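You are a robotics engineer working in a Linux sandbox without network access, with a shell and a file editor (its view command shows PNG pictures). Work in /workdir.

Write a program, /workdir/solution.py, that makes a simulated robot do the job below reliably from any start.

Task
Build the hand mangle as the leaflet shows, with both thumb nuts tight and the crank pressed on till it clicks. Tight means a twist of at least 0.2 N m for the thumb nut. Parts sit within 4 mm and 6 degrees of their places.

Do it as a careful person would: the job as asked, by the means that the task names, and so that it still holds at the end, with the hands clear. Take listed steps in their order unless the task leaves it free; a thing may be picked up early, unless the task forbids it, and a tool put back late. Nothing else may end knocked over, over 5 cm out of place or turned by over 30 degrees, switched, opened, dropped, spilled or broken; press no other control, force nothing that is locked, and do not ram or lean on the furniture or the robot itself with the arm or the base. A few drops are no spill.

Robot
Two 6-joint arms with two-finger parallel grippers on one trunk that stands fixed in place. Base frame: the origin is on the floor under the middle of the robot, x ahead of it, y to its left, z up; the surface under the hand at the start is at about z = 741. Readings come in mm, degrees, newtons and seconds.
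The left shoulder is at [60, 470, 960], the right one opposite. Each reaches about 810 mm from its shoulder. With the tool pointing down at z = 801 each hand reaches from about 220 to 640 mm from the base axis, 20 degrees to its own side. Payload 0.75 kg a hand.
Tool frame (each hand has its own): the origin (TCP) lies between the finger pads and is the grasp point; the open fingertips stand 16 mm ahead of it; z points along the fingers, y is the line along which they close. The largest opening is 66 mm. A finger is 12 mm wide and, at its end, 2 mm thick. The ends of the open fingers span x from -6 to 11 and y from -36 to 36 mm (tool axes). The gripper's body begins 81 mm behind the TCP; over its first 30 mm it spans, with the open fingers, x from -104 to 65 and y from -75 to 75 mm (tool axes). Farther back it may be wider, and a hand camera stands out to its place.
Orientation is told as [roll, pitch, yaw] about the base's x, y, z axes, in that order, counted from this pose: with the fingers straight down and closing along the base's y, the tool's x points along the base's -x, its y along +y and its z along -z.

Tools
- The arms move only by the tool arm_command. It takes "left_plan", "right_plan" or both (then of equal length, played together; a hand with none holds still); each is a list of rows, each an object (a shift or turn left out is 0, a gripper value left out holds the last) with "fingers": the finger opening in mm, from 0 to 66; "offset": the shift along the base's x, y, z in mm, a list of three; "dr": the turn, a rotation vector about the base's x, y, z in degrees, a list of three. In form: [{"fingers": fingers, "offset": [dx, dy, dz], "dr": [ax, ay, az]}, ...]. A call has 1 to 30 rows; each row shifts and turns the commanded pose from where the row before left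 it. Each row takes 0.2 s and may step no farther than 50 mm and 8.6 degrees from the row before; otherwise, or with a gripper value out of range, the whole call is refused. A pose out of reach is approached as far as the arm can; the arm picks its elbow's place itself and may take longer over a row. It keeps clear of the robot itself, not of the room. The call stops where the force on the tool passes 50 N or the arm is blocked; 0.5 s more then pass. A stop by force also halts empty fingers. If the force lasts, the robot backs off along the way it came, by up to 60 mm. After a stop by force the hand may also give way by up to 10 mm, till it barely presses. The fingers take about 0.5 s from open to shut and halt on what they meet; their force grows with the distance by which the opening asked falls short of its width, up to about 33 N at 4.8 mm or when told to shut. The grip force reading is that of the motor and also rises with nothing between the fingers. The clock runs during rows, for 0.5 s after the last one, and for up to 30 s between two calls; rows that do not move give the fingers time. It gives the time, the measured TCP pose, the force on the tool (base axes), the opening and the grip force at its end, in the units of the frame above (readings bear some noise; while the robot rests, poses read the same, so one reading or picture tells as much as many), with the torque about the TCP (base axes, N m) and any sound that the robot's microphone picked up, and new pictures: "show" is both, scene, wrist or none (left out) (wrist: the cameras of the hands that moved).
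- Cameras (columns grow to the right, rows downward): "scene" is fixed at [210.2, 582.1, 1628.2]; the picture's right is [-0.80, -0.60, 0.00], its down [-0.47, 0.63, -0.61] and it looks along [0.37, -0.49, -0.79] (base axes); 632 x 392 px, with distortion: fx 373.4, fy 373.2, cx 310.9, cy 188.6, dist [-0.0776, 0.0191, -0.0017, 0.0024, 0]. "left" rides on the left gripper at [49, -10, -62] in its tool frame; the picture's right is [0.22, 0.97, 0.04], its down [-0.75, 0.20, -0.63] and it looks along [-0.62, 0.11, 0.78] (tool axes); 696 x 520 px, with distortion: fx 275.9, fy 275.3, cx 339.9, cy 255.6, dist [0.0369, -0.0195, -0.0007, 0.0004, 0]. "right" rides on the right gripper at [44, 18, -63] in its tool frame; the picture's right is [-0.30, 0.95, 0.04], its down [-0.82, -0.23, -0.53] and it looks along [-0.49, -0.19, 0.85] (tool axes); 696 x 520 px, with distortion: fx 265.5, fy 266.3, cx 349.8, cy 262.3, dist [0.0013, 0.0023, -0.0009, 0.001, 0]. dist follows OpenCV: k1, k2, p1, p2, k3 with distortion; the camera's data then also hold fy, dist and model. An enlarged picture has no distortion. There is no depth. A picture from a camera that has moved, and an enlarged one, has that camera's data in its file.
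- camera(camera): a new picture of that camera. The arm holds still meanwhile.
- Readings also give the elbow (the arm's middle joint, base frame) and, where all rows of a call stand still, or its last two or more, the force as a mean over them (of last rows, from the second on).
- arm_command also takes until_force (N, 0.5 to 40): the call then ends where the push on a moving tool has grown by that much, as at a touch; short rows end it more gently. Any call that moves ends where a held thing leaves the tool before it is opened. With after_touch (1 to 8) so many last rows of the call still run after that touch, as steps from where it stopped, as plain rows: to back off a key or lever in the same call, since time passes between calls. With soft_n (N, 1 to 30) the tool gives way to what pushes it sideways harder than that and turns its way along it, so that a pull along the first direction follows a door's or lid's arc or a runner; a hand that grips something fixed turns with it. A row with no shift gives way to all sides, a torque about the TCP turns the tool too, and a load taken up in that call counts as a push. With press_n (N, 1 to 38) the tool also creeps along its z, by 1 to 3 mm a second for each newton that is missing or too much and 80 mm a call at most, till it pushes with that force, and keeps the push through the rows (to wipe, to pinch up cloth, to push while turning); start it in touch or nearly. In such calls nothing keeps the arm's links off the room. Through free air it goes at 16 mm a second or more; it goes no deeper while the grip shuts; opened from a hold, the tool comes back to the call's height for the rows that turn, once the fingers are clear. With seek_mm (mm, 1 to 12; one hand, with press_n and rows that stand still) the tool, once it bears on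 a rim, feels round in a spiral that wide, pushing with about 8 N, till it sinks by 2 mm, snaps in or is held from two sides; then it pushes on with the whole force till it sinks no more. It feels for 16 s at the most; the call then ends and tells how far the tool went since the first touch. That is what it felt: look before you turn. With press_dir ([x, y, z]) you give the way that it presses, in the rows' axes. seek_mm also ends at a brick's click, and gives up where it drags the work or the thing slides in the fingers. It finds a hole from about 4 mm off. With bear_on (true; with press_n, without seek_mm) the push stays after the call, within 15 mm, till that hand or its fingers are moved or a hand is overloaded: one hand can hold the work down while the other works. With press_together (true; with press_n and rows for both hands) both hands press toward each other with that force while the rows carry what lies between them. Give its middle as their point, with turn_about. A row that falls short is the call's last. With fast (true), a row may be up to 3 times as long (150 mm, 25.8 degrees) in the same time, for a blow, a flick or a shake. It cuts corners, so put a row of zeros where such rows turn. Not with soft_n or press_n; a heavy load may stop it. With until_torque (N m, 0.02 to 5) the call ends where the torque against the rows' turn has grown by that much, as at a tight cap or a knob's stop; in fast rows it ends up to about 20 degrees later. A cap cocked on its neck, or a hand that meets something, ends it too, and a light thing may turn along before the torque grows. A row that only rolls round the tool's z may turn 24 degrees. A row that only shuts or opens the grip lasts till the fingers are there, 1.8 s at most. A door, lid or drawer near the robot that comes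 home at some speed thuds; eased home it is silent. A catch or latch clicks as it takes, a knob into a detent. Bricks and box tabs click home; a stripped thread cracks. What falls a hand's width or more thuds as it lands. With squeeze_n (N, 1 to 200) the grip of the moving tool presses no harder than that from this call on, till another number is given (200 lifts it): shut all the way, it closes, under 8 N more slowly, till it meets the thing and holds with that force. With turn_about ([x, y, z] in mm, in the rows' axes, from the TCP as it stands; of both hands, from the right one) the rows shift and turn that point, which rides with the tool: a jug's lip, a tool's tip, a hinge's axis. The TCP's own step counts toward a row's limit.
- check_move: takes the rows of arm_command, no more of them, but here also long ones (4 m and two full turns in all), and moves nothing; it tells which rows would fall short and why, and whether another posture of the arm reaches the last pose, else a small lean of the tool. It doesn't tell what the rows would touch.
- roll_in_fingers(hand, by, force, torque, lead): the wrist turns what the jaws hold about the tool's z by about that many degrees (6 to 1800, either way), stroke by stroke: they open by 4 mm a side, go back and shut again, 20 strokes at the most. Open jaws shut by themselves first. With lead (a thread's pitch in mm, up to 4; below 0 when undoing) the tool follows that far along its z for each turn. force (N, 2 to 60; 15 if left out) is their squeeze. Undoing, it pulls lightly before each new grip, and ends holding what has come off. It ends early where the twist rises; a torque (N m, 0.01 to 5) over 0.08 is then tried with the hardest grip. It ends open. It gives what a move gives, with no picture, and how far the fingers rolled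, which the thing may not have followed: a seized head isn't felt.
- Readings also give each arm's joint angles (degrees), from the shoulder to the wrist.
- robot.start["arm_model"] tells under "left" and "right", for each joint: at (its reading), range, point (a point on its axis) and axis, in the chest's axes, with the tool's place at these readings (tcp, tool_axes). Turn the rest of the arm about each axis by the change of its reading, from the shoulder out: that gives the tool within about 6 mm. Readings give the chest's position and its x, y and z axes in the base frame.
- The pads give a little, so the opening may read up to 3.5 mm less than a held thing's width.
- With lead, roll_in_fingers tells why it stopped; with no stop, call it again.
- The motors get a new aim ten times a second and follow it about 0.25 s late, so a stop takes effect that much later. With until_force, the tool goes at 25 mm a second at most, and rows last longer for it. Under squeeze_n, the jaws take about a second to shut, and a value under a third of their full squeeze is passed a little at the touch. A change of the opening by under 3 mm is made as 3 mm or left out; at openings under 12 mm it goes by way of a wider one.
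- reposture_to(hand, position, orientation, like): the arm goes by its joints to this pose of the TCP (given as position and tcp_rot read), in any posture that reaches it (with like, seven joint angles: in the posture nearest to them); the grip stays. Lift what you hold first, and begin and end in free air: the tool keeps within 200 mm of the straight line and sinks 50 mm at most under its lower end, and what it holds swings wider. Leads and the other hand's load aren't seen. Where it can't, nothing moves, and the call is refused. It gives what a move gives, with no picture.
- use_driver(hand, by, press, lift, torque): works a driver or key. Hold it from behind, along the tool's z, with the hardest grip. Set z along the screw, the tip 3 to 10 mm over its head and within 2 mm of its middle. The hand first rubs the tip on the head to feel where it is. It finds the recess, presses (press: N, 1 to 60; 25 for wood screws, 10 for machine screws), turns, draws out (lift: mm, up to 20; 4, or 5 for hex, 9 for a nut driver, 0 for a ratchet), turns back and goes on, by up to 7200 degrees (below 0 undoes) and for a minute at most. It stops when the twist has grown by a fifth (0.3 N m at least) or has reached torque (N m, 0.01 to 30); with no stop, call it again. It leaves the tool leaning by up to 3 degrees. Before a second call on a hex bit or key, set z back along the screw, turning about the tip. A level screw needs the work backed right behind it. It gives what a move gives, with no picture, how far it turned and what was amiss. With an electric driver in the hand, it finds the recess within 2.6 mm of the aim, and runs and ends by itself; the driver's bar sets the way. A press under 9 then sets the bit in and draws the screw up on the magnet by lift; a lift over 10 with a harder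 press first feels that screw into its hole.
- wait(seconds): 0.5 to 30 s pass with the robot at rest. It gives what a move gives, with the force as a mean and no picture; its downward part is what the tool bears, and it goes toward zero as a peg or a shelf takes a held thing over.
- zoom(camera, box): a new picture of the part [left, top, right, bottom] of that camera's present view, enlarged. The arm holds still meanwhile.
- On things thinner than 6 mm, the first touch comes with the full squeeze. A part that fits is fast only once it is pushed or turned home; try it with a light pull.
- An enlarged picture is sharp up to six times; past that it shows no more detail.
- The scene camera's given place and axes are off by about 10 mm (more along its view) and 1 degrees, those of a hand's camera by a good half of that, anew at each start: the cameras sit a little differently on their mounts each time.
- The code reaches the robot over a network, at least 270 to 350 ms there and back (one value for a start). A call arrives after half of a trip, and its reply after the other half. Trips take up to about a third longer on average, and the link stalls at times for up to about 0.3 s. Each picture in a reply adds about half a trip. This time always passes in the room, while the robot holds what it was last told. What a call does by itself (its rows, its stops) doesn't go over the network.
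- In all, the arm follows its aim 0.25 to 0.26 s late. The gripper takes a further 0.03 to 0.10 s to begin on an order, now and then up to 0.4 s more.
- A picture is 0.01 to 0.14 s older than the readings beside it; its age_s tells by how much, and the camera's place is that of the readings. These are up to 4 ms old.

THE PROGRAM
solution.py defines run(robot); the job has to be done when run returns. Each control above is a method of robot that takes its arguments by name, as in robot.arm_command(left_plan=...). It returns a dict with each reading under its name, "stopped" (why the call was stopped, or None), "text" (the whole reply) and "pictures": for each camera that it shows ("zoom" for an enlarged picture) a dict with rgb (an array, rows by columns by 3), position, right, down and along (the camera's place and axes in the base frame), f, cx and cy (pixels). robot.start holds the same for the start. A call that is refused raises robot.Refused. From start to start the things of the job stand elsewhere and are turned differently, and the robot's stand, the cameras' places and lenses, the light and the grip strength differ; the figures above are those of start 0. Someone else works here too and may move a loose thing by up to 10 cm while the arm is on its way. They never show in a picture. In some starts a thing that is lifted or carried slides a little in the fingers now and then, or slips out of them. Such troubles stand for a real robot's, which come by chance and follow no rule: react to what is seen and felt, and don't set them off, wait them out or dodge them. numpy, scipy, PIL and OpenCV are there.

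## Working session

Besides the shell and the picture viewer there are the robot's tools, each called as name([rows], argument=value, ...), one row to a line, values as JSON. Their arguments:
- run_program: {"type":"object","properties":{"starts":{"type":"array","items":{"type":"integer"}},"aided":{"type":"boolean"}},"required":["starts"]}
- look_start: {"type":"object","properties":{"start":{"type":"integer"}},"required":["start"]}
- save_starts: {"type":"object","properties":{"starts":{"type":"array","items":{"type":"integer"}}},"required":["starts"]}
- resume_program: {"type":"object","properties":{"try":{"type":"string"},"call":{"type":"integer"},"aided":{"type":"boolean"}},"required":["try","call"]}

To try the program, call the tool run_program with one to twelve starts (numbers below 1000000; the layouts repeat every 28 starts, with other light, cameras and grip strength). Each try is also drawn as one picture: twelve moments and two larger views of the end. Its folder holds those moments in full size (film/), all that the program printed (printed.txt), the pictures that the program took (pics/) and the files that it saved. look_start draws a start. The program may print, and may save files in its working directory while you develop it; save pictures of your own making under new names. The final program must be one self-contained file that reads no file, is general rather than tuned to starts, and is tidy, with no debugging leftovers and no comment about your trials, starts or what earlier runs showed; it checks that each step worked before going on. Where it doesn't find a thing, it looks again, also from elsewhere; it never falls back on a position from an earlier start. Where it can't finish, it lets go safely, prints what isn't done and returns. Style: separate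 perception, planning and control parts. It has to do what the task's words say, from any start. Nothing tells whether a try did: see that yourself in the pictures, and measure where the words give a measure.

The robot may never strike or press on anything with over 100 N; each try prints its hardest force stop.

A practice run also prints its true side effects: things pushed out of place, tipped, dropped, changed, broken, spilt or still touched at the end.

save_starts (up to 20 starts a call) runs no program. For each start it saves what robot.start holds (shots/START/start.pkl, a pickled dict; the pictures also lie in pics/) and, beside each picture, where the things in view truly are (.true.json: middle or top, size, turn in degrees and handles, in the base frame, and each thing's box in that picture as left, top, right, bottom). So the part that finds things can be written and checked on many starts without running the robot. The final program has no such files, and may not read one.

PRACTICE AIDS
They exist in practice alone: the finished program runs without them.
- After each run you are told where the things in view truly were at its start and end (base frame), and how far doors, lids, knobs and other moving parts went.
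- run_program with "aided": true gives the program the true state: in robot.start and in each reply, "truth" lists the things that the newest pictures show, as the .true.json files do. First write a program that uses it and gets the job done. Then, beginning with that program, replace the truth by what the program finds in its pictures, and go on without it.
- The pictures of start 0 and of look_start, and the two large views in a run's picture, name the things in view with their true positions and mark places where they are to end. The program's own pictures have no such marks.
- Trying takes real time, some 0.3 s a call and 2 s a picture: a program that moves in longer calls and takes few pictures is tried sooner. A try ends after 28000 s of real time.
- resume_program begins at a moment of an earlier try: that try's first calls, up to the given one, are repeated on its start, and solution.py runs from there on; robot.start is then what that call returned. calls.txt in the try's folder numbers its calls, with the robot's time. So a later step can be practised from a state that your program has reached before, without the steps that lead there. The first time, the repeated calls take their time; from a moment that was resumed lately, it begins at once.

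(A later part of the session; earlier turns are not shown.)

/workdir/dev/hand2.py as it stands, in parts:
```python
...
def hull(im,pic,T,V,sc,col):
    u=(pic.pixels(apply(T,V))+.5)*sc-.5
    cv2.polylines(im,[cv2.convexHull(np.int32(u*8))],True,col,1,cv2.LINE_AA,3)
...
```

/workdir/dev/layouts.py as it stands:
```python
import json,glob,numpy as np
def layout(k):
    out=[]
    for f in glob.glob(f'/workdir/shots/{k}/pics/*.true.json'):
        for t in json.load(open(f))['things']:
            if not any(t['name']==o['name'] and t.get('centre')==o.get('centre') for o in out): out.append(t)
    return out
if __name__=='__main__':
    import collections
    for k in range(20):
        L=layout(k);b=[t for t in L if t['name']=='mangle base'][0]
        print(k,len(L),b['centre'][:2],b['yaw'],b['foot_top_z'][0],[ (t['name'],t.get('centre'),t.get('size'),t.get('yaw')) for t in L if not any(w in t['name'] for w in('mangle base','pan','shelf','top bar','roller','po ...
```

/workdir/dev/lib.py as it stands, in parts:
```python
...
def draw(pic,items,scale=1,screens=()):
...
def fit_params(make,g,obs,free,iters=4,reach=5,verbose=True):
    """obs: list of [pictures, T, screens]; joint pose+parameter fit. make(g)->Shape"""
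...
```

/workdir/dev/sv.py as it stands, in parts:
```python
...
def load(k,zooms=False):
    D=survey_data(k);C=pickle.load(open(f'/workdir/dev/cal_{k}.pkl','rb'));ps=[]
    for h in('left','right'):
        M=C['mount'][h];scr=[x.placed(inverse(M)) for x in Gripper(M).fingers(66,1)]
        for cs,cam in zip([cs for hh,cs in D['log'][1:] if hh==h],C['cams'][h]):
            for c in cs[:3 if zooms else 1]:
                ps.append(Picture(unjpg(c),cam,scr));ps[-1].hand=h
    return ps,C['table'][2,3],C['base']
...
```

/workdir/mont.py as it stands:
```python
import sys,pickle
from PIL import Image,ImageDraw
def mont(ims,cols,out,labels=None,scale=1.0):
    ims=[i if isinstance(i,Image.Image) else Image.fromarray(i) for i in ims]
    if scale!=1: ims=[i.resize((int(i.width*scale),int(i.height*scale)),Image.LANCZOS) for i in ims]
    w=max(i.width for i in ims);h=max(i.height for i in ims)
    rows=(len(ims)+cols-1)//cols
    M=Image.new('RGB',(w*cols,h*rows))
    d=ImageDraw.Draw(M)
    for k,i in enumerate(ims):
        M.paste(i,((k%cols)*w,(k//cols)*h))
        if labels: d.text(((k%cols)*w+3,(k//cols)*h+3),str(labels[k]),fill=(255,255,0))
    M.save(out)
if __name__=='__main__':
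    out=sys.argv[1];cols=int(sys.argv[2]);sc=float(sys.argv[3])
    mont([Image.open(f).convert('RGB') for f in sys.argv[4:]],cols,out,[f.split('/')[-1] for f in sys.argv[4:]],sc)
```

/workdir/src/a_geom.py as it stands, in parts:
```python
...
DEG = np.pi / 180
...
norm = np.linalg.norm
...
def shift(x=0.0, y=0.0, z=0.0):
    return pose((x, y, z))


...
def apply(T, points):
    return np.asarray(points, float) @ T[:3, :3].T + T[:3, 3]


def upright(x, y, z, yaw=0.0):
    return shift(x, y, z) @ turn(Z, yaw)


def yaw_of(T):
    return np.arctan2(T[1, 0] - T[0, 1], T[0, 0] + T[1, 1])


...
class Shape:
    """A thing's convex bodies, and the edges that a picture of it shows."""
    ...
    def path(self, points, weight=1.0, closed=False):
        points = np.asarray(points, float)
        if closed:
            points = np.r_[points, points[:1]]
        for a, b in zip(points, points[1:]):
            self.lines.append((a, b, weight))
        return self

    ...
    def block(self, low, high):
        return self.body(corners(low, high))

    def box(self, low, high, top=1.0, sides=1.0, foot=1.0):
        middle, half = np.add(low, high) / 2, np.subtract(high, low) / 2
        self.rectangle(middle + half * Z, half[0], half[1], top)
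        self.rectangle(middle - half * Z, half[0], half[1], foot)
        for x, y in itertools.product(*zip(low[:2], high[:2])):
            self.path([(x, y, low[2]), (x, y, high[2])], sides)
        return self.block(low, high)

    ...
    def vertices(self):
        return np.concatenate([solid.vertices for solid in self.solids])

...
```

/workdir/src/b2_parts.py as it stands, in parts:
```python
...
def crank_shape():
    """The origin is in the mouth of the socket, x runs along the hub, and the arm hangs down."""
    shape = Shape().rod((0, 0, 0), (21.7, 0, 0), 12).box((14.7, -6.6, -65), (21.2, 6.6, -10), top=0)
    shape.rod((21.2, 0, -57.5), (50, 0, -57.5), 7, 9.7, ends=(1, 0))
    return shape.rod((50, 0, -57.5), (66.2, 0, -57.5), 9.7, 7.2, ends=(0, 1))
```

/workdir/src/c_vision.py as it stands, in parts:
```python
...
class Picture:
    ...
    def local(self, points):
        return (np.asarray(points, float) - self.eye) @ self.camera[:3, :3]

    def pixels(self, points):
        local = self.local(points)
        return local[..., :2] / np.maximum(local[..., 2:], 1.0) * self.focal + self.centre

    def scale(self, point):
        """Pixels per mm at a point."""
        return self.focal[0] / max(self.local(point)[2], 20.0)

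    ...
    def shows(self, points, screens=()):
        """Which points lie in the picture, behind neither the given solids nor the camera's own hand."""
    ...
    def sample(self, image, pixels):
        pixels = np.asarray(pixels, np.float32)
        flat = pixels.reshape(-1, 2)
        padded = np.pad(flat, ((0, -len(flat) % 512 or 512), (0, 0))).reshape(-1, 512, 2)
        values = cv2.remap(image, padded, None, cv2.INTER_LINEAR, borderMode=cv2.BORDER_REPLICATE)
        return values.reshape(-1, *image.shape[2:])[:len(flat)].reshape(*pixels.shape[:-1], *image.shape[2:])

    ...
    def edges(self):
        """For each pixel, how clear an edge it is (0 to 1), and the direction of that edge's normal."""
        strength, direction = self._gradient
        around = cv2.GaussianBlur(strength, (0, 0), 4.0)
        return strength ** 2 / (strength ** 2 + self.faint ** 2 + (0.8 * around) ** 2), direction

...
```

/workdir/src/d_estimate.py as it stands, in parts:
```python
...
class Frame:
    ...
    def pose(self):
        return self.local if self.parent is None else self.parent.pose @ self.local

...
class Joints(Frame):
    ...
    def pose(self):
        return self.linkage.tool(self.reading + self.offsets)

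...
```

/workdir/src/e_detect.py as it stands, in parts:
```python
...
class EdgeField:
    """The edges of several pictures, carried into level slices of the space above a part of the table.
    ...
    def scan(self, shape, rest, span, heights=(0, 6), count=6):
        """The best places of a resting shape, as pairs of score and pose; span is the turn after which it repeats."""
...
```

View /workdir/m.png

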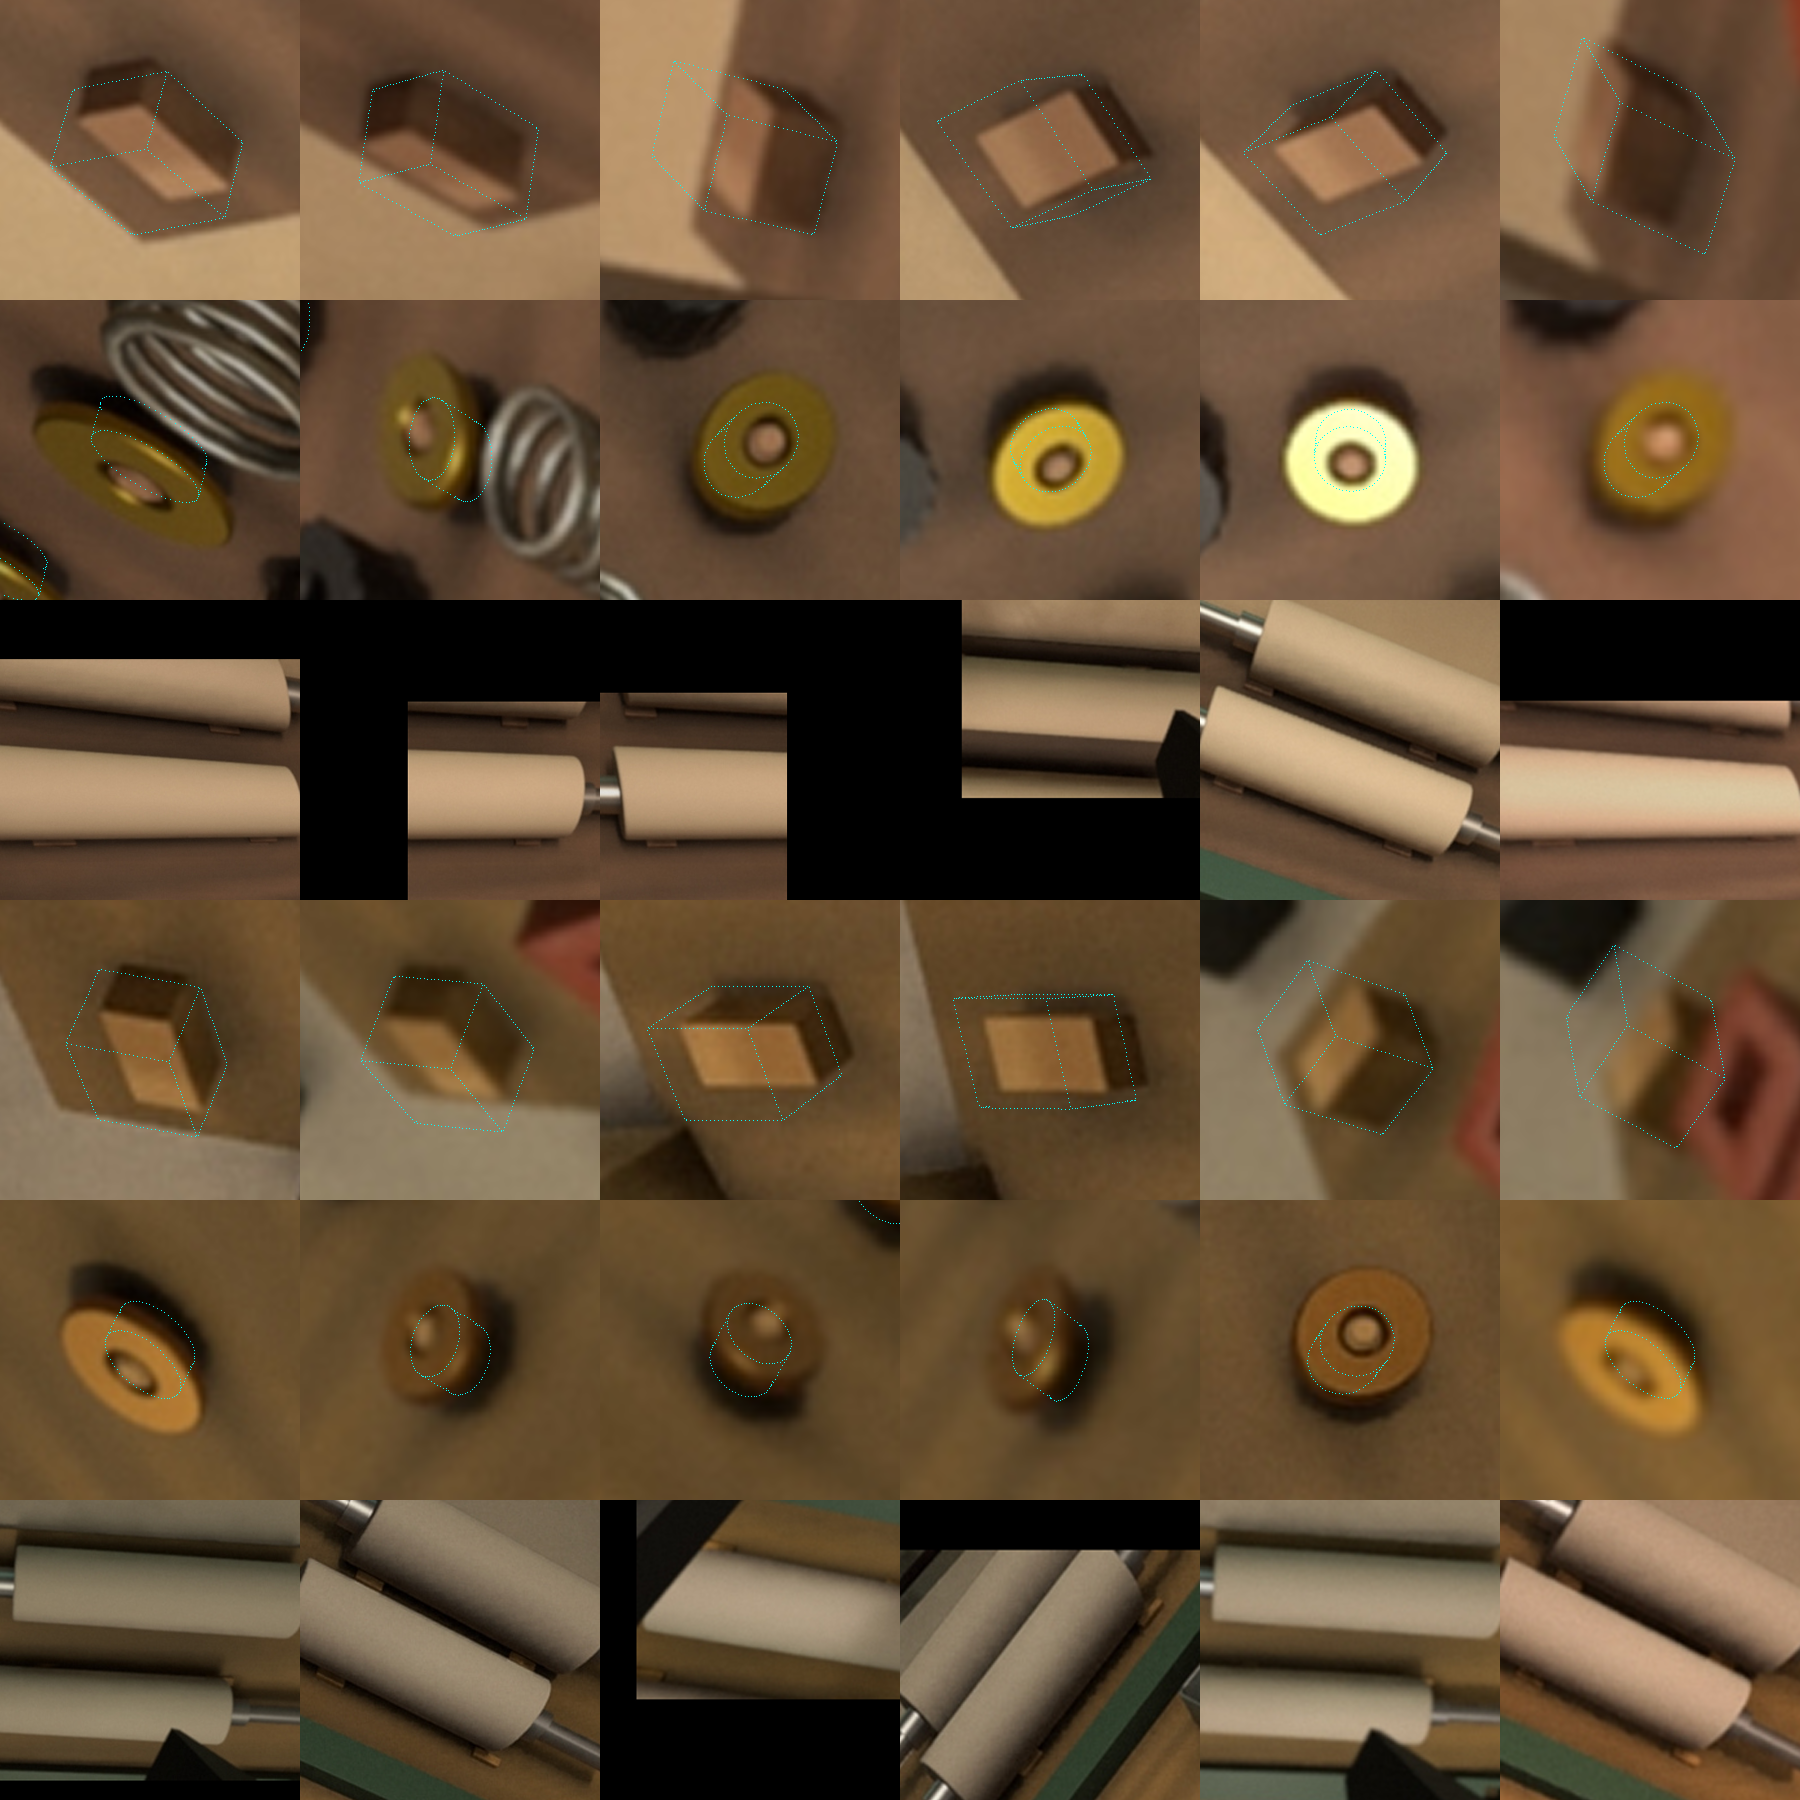

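```bash
cd /workdir/dev && cat > fx2.py <<'E'
from sv import *
BD=pickle.load(open('boards.pkl','rb'));ims=[]
def rb(g):
    R=Shape().box((-130,-165,0),(130,165,6),1,0,.5)
    for x in(g['h1'],g['h2']): R.box((x-16,g['hy']-16,6),(x+16,g['hy']+16,32))
    return R.box((g['x0'],g['y0'],6),(g['x1'],g['y1'],g['z']))
g=dict(h1=-100,h2=-35,hy=130,x0=88,x1=102,y0=115,y1=139,z=21);obs=[];lobs=[];tobs=[]
def leaf(g):
    a=g['lean']*DEG;return Shape().path([(-g['w'],0,g['z0']),(g['w'],0,g['z0']),(g['w'],g['h']*np.sin(a),g['h']*np.cos(a)),(-g['w'],g['h']*np.sin(a),g['h']*np.cos(a))],closed=True)
def table(g): return Shape().path([(-g['w'],600,0),(-g['w'],0,0),(g['w'],0,0),(g['w'],600,0)])
acc=0
for k in (0,2,5,6):
    ps,z,B=load(k,True);T=BD[k,'R'];T=upright(*T[:2,3],z,yaw_of(T))
    c=apply(T,(95,130,15));obs.append([sorted([p for p in ps if p.shows([c])[0]],key=lambda p:-p.scale(c))[:7],T,()])
    ps=ps[::3]
    F=EdgeField(ps,(100,-800),(1100,800),z,5)
    best=max(((F.scan(leaf(dict(w=210,h=297,lean=l,z0=2)),upright(0,0,0,-115*DEG),50*DEG,(0,),1)[0],l) for l in range(10,60,5)),key=lambda x:x[0][0])
    tb=max(((F.scan(table(dict(w=w)),upright(0,0,0,-115*DEG),50*DEG,(0,),1)[0],w) for w in range(560,640,5)),key=lambda x:x[0][0])
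    print(k,'leaf',best[0][0],best[1],best[0][1][:3,3],yaw_of(best[0][1])/DEG,'table',tb[0][0],tb[1],tb[0][1][:3,3],yaw_of(tb[0][1])/DEG)
    lobs.append([ps,best[0][1],()])
    if k==0: P0=ps
    # platform: vote over (x,z) for lines along y
    xs=np.arange(60,260,2.);zs=np.arange(700,900,2.);ys=np.arange(-450,451,30.)
    Gd=np.stack(np.meshgrid(xs,ys,zs,indexing='ij'),-1)
    for p in ps:
        e=p.edges[0]*p.mask;u=p.pixels(Gd);ok=(p.local(Gd)[...,2]>20)&np.all((u>0)&(u<p.size),-1)
        acc=acc+((p.sample(e.astype(np.float32),u)-.1)*ok).sum(1)
    del F
fit_params(rb,g,obs,list(g),5,4)
gl=fit_params(leaf,dict(w=210,h=297,lean=best[1],z0=2),lobs,['w','h','lean','z0'],8,8)
a=acc.copy()
for _ in range(4):
    i,j=np.unravel_index(a.argmax(),a.shape);print(xs[i],zs[j],a[i,j]);a[max(i-4,0):i+5,max(j-8,0):j+9]=0
ims=[draw(p,[(leaf(gl),lobs[0][1])]) for p in P0[1::2]]+[cv2.resize((acc.T[::-1]/acc.max()*255).clip(0).astype(np.uint8),None,fx=5,fy=5)]
mont(ims,3,'../m.png',scale=.8)
E
python fx2.py
```

```text
Traceback (most recent call last):
  File "/workdir/dev/fx2.py", line 17, in <module>
    best=max(((F.scan(leaf(dict(w=210,h=297,lean=l,z0=2)),upright(0,0,0,-115*DEG),50*DEG,(0,),1)[0],l) for l in range(10,60,5)),key=lambda x:x[0][0])
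  File "/workdir/dev/fx2.py", line 17, in <genexpr>
    best=max(((F.scan(leaf(dict(w=210,h=297,lean=l,z0=2)),upright(0,0,0,-115*DEG),50*DEG,(0,),1)[0],l) for l in range(10,60,5)),key=lambda x:x[0][0])
               ~~~~~~^^^^^^^^^^^^^^^^^^^^^^^^^^^^^^^^^^^^^^^^^^^^^^^^^^^^^^^^^^^^^^^^^^^^^^^^^^^
  File "/workdir/src/e_detect.py", line 72, in scan
    points, along = self._template(shape, rest, int(np.clip(2.5 * shape.radius, 60, 160)))
                                                                  ^^^^^^^^^^^^
  File "/workdir/src/a_geom.py", line 205, in radius
    return norm(self.vertices - self.middle, axis=1).max()
                ^^^^^^^^^^^^^
  File "/workdir/src/a_geom.py", line 197, in vertices
    return np.concatenate([solid.vertices for solid in self.solids])
           ~~~~~~~~~~~~~~^^^^^^^^^^^^^^^^^^^^^^^^^^^^^^^^^^^^^^^^^^^
ValueError: need at least one array to concatenate
```

View /workdir/m.png

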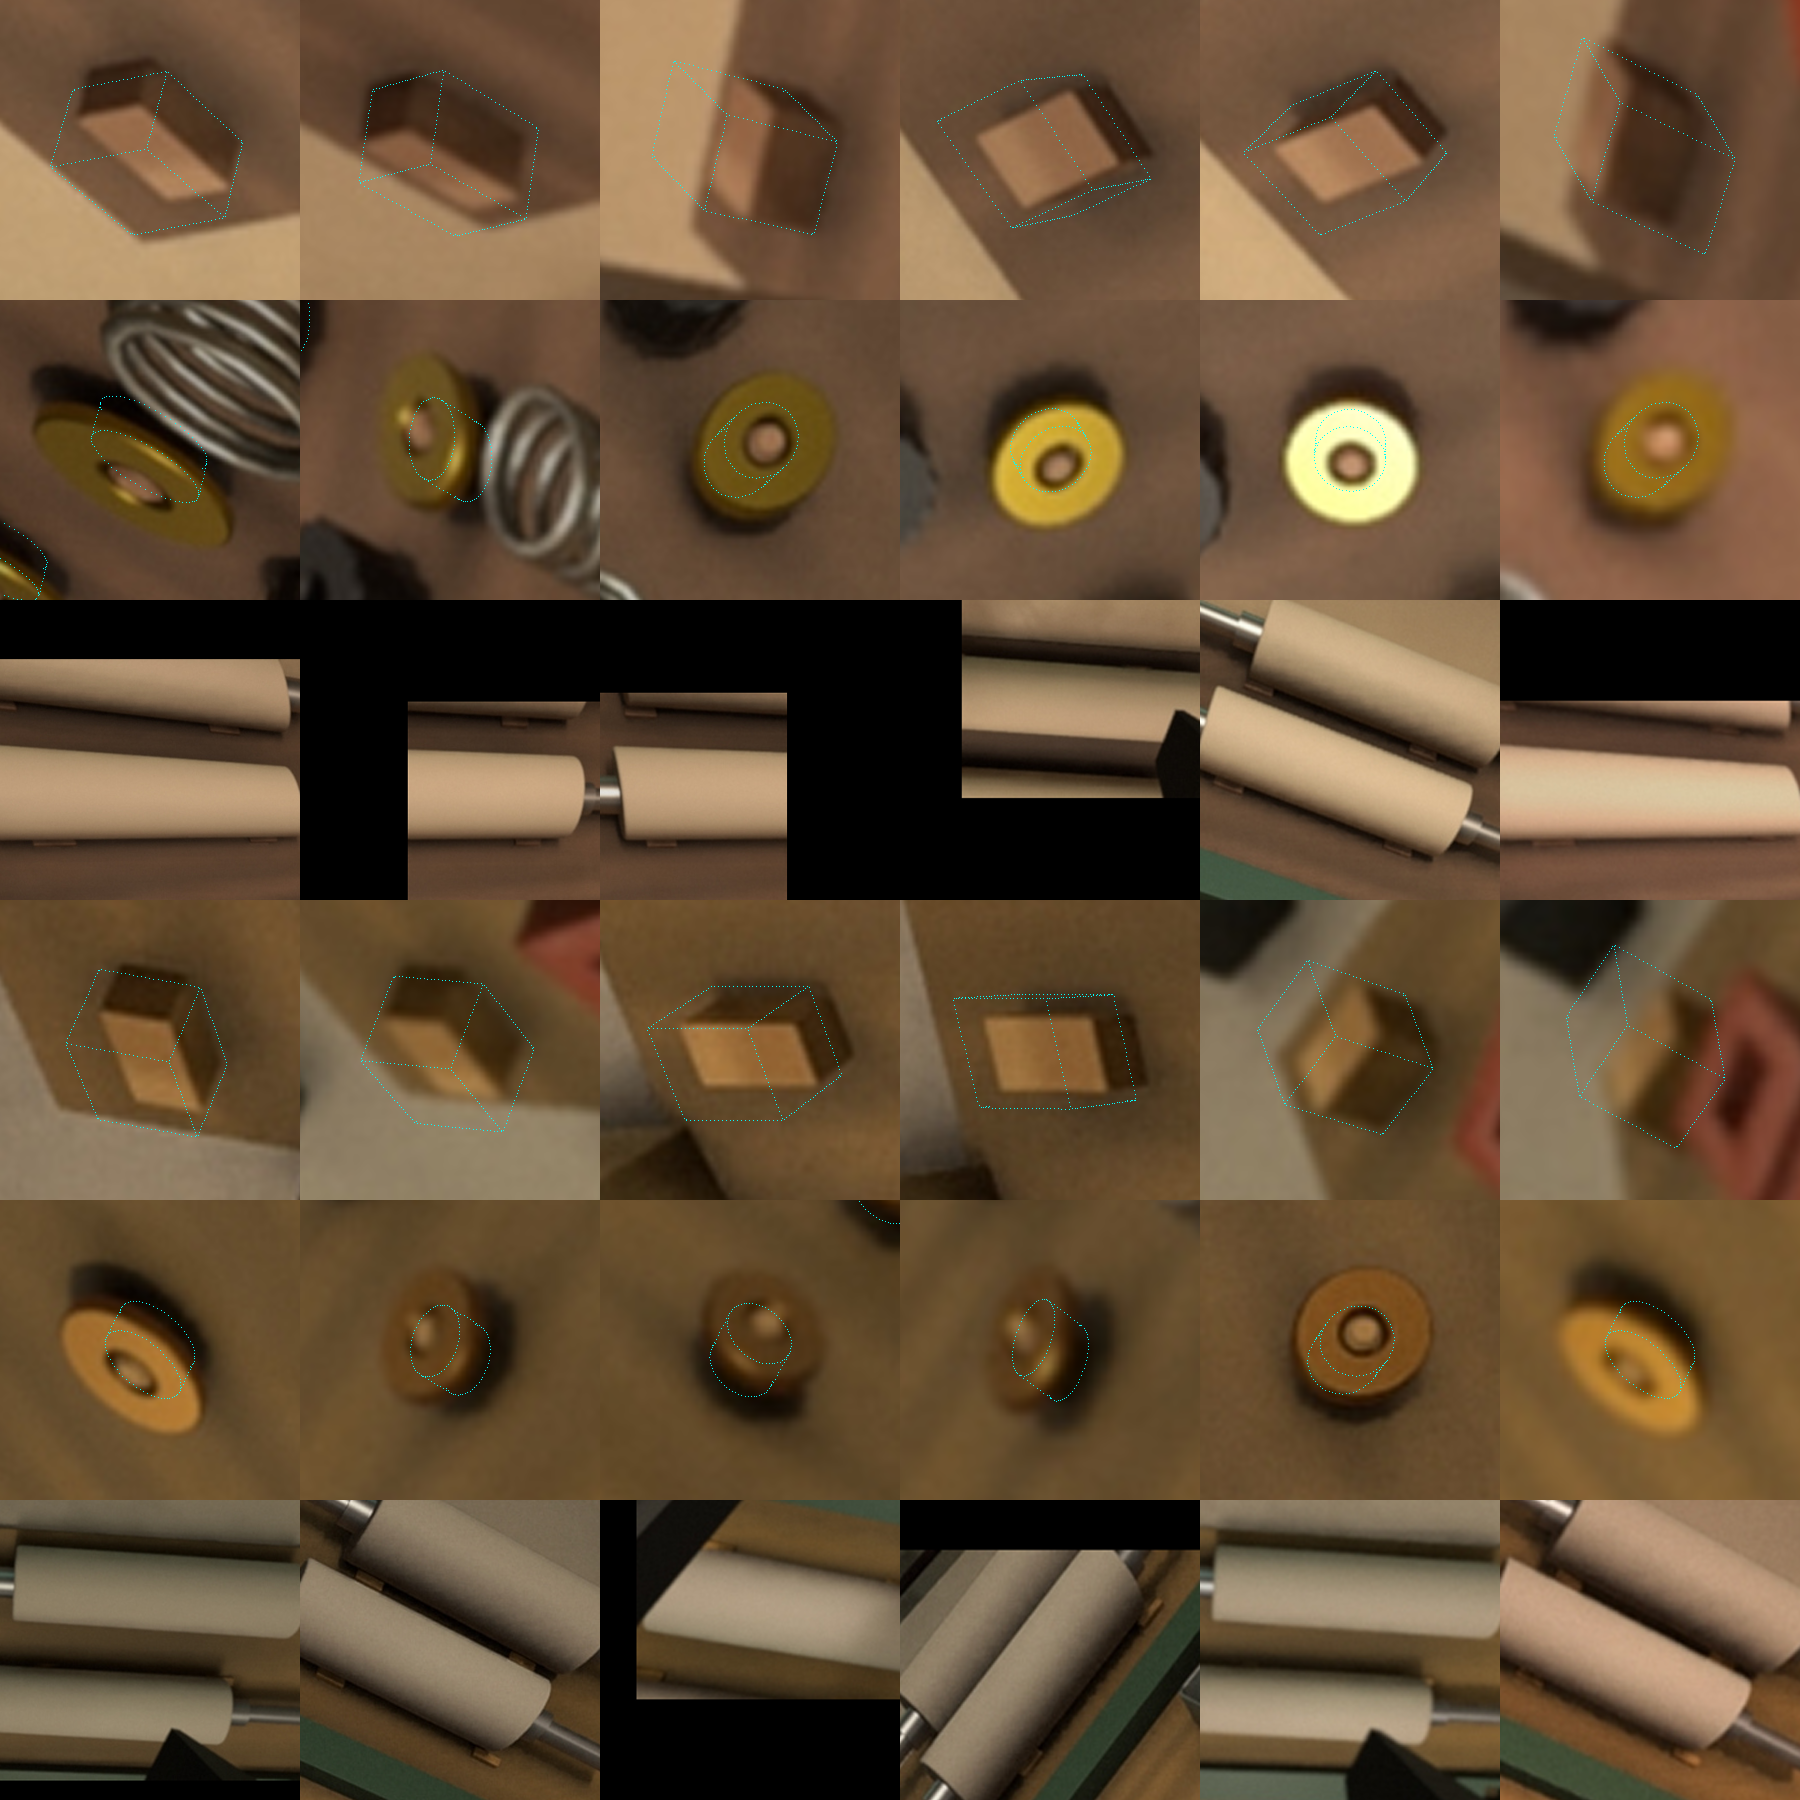

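```bash
cd /workdir/dev && rm -f ../m.png && python - <<'E'
s=open('fx2.py').read()
s=s.replace("closed=True)","closed=True).block((-200,5,-9),(200,100,-5))").replace("(g['w'],600,0)])","(g['w'],600,0)]).block((-500,5,-9),(500,600,-5))")
open('fx2.py','w').write(s)
s=open('lib.py').read()
s+="\nif os.path.exists('/workdir/m.png'): os.remove('/workdir/m.png')\n"
open('lib.py','w').write(s)
E
python fx2.py
```

```text
0 leaf 0.5889375 10 [700.   -45.   743.18] -91.66666666666666 table 0.7659375 600 [275.    30.   743.18] -97.01754385964912
2 leaf 0.56125 25 [690.   -60.   742.36] -95.3030303030303 table 0.8154375 595 [275.   -15.   742.36] -94.64601769911505
5 leaf 0.534875 25 [685.    45.   745.06] -99.84848484848484 table 0.78825 595 [270.    60.   745.06] -95.53097345132743
6 leaf 0.5475625 25 [715.   -15.   740.23] -81.66666666666667 table 0.8545 600 [275.     5.   740.23] -87.80701754385964
{'h1': (-100.05, 0.05), 'h2': (-34.99, 0.04), 'hy': (130.39, 0.05), 'x0': (88.52, 0.06), 'x1': (101.88, 0.06), 'y0': (118.83, 0.07), 'y1': (142.33, 0.09), 'z': (19.36, 0.08)}
{'w': (210.29, 0.04), 'h': (299.84, 1.19), 'lean': (25.26, 1.48), 'z0': (-0.66, 1.31)}
178.0 770.0 305.98306
188.0 784.0 268.4445
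168.0 756.0 238.31589
198.0 798.0 200.13985
```

View /workdir/m.png

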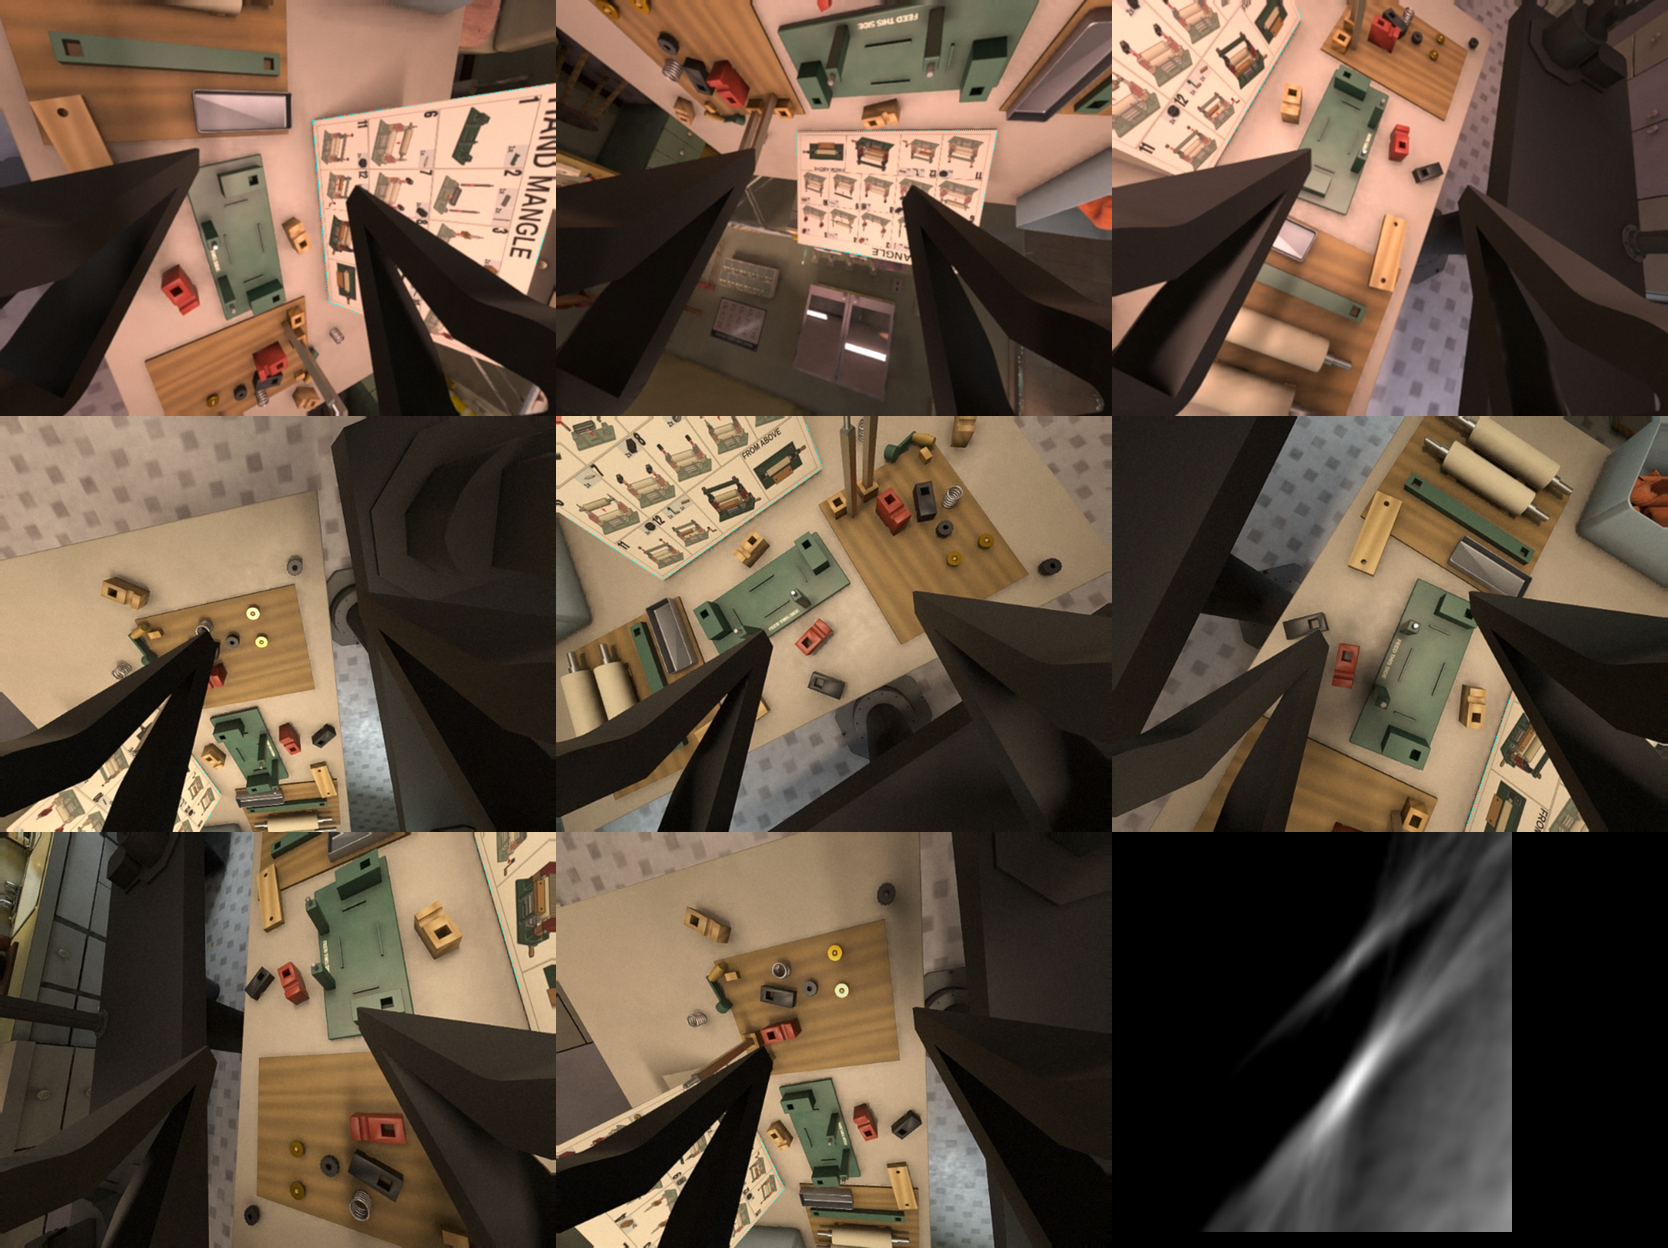

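```bash
cd /workdir/dev && cat crank.py | head -40; cat > det0.py <<'E'
from sv import *
def resting(shape,R):
    T=pose(rotation=R[:3,:3]);v=apply(T,shape.vertices)
    return shift(*-(v.min(0)+v.max(0))[:2]/2,-v[:,2].min())@T
I=np.eye(4)
cr=crank_shape();hull=ConvexHull(cr.vertices)
from collections import defaultdict
A=defaultdict(float)
for e,s in zip(hull.equations,hull.simplices):
    a,b,c=cr.vertices[s];A[tuple(e.round(2))]+=norm(np.cross(b-a,c-a))/2
for e,a in sorted(A.items(),key=lambda x:-x[1])[:10]: print(np.array(e),a)
E
python det0.py
```

```text
from fitparts import *
def tri(pics,us):
    A=np.zeros((3,3));b=np.zeros(3)
    for p,u in zip(pics,us):
        d=unit(p.rays(u));M=np.eye(3)-np.outer(d,d);A+=M;b+=M@p.eye
    return np.linalg.solve(A,b)
def crank(g):
    s=Shape();L=g['L'];R=g['R'];w=g['w']
    s.rod((0,0,0),(L,0,0),g['hr'])
    s.box((g['a0'],-w,-R-g['ov']),(g['a1'],w,-10))
    s.rod((g['a1'],0,-R),(g['m'],0,-R),g['r0'],g['r1'],ends=(1,0))
    s.rod((g['m'],0,-R),(g['e'],0,-R),g['r1'],g['r2'],ends=(0,1))
    return s
if __name__=='__main__':
  pics=[P(D[i]) for i in(33,35,37,39)]
  hub=tri(pics,[(580,211),(566,297),(445,424),(535,380)]);end=tri(pics,[(243,359),(226,310),(260,181),(220,231)]);root=tri(pics,[(410,397),(325,370),(210,337),(276,410)])
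  print(hub,end,root,norm(end-root),norm(root-hub))
  x=unit(end-root);z=unit(hub-root-(hub-root)@x*x);T=pose(hub-24*x,np.c_[x,np.cross(z,x),z]);print(T,(root-hub)@x)
  g=dict(L=24,R=norm(hub-root),w=7,hr=12,a0=15,a1=22,ov=7,m=50,e=24+norm(end-root),r0=7,r1=9,r2=7)
  obs=go('crank',crank,g,[D[i] for i in(33,35,37,39)],T,sh=3,rot=4,yaw=4)
  fit_params(crank,g,obs,list(g),5,5);fit_params(crank,g,obs,list(g),5,3)
  for o in obs: print(o[1][:3].round(2).tolist())
  mont([draw(o[0][0],[(crank(g),o[1])],1.4) for o in obs],2,'../m.png')
[ -0.07   0.99  -0.1  -11.92] 1210.8395102778898
[ -0.07  -0.99  -0.1  -11.92] 1210.8395102778898
[ -0.    -1.    -0.04 -11.99] 624.3739005195524
[ -0.     1.    -0.04 -11.99] 624.3739005195524
[  0.15  -0.99   0.04 -15.16] 471.5606781210665
[  0.15   0.99   0.04 -15.16] 471.5606781210665
[-1. -0. -0. -0.] 432.0
[  0.8    0.15   0.57 -24.34] 371.9215056255948
[  0.8   -0.15   0.57 -24.34] 371.92150562559436
[-0.96 -0.   -0.27 -3.21] 363.00539995983524
```

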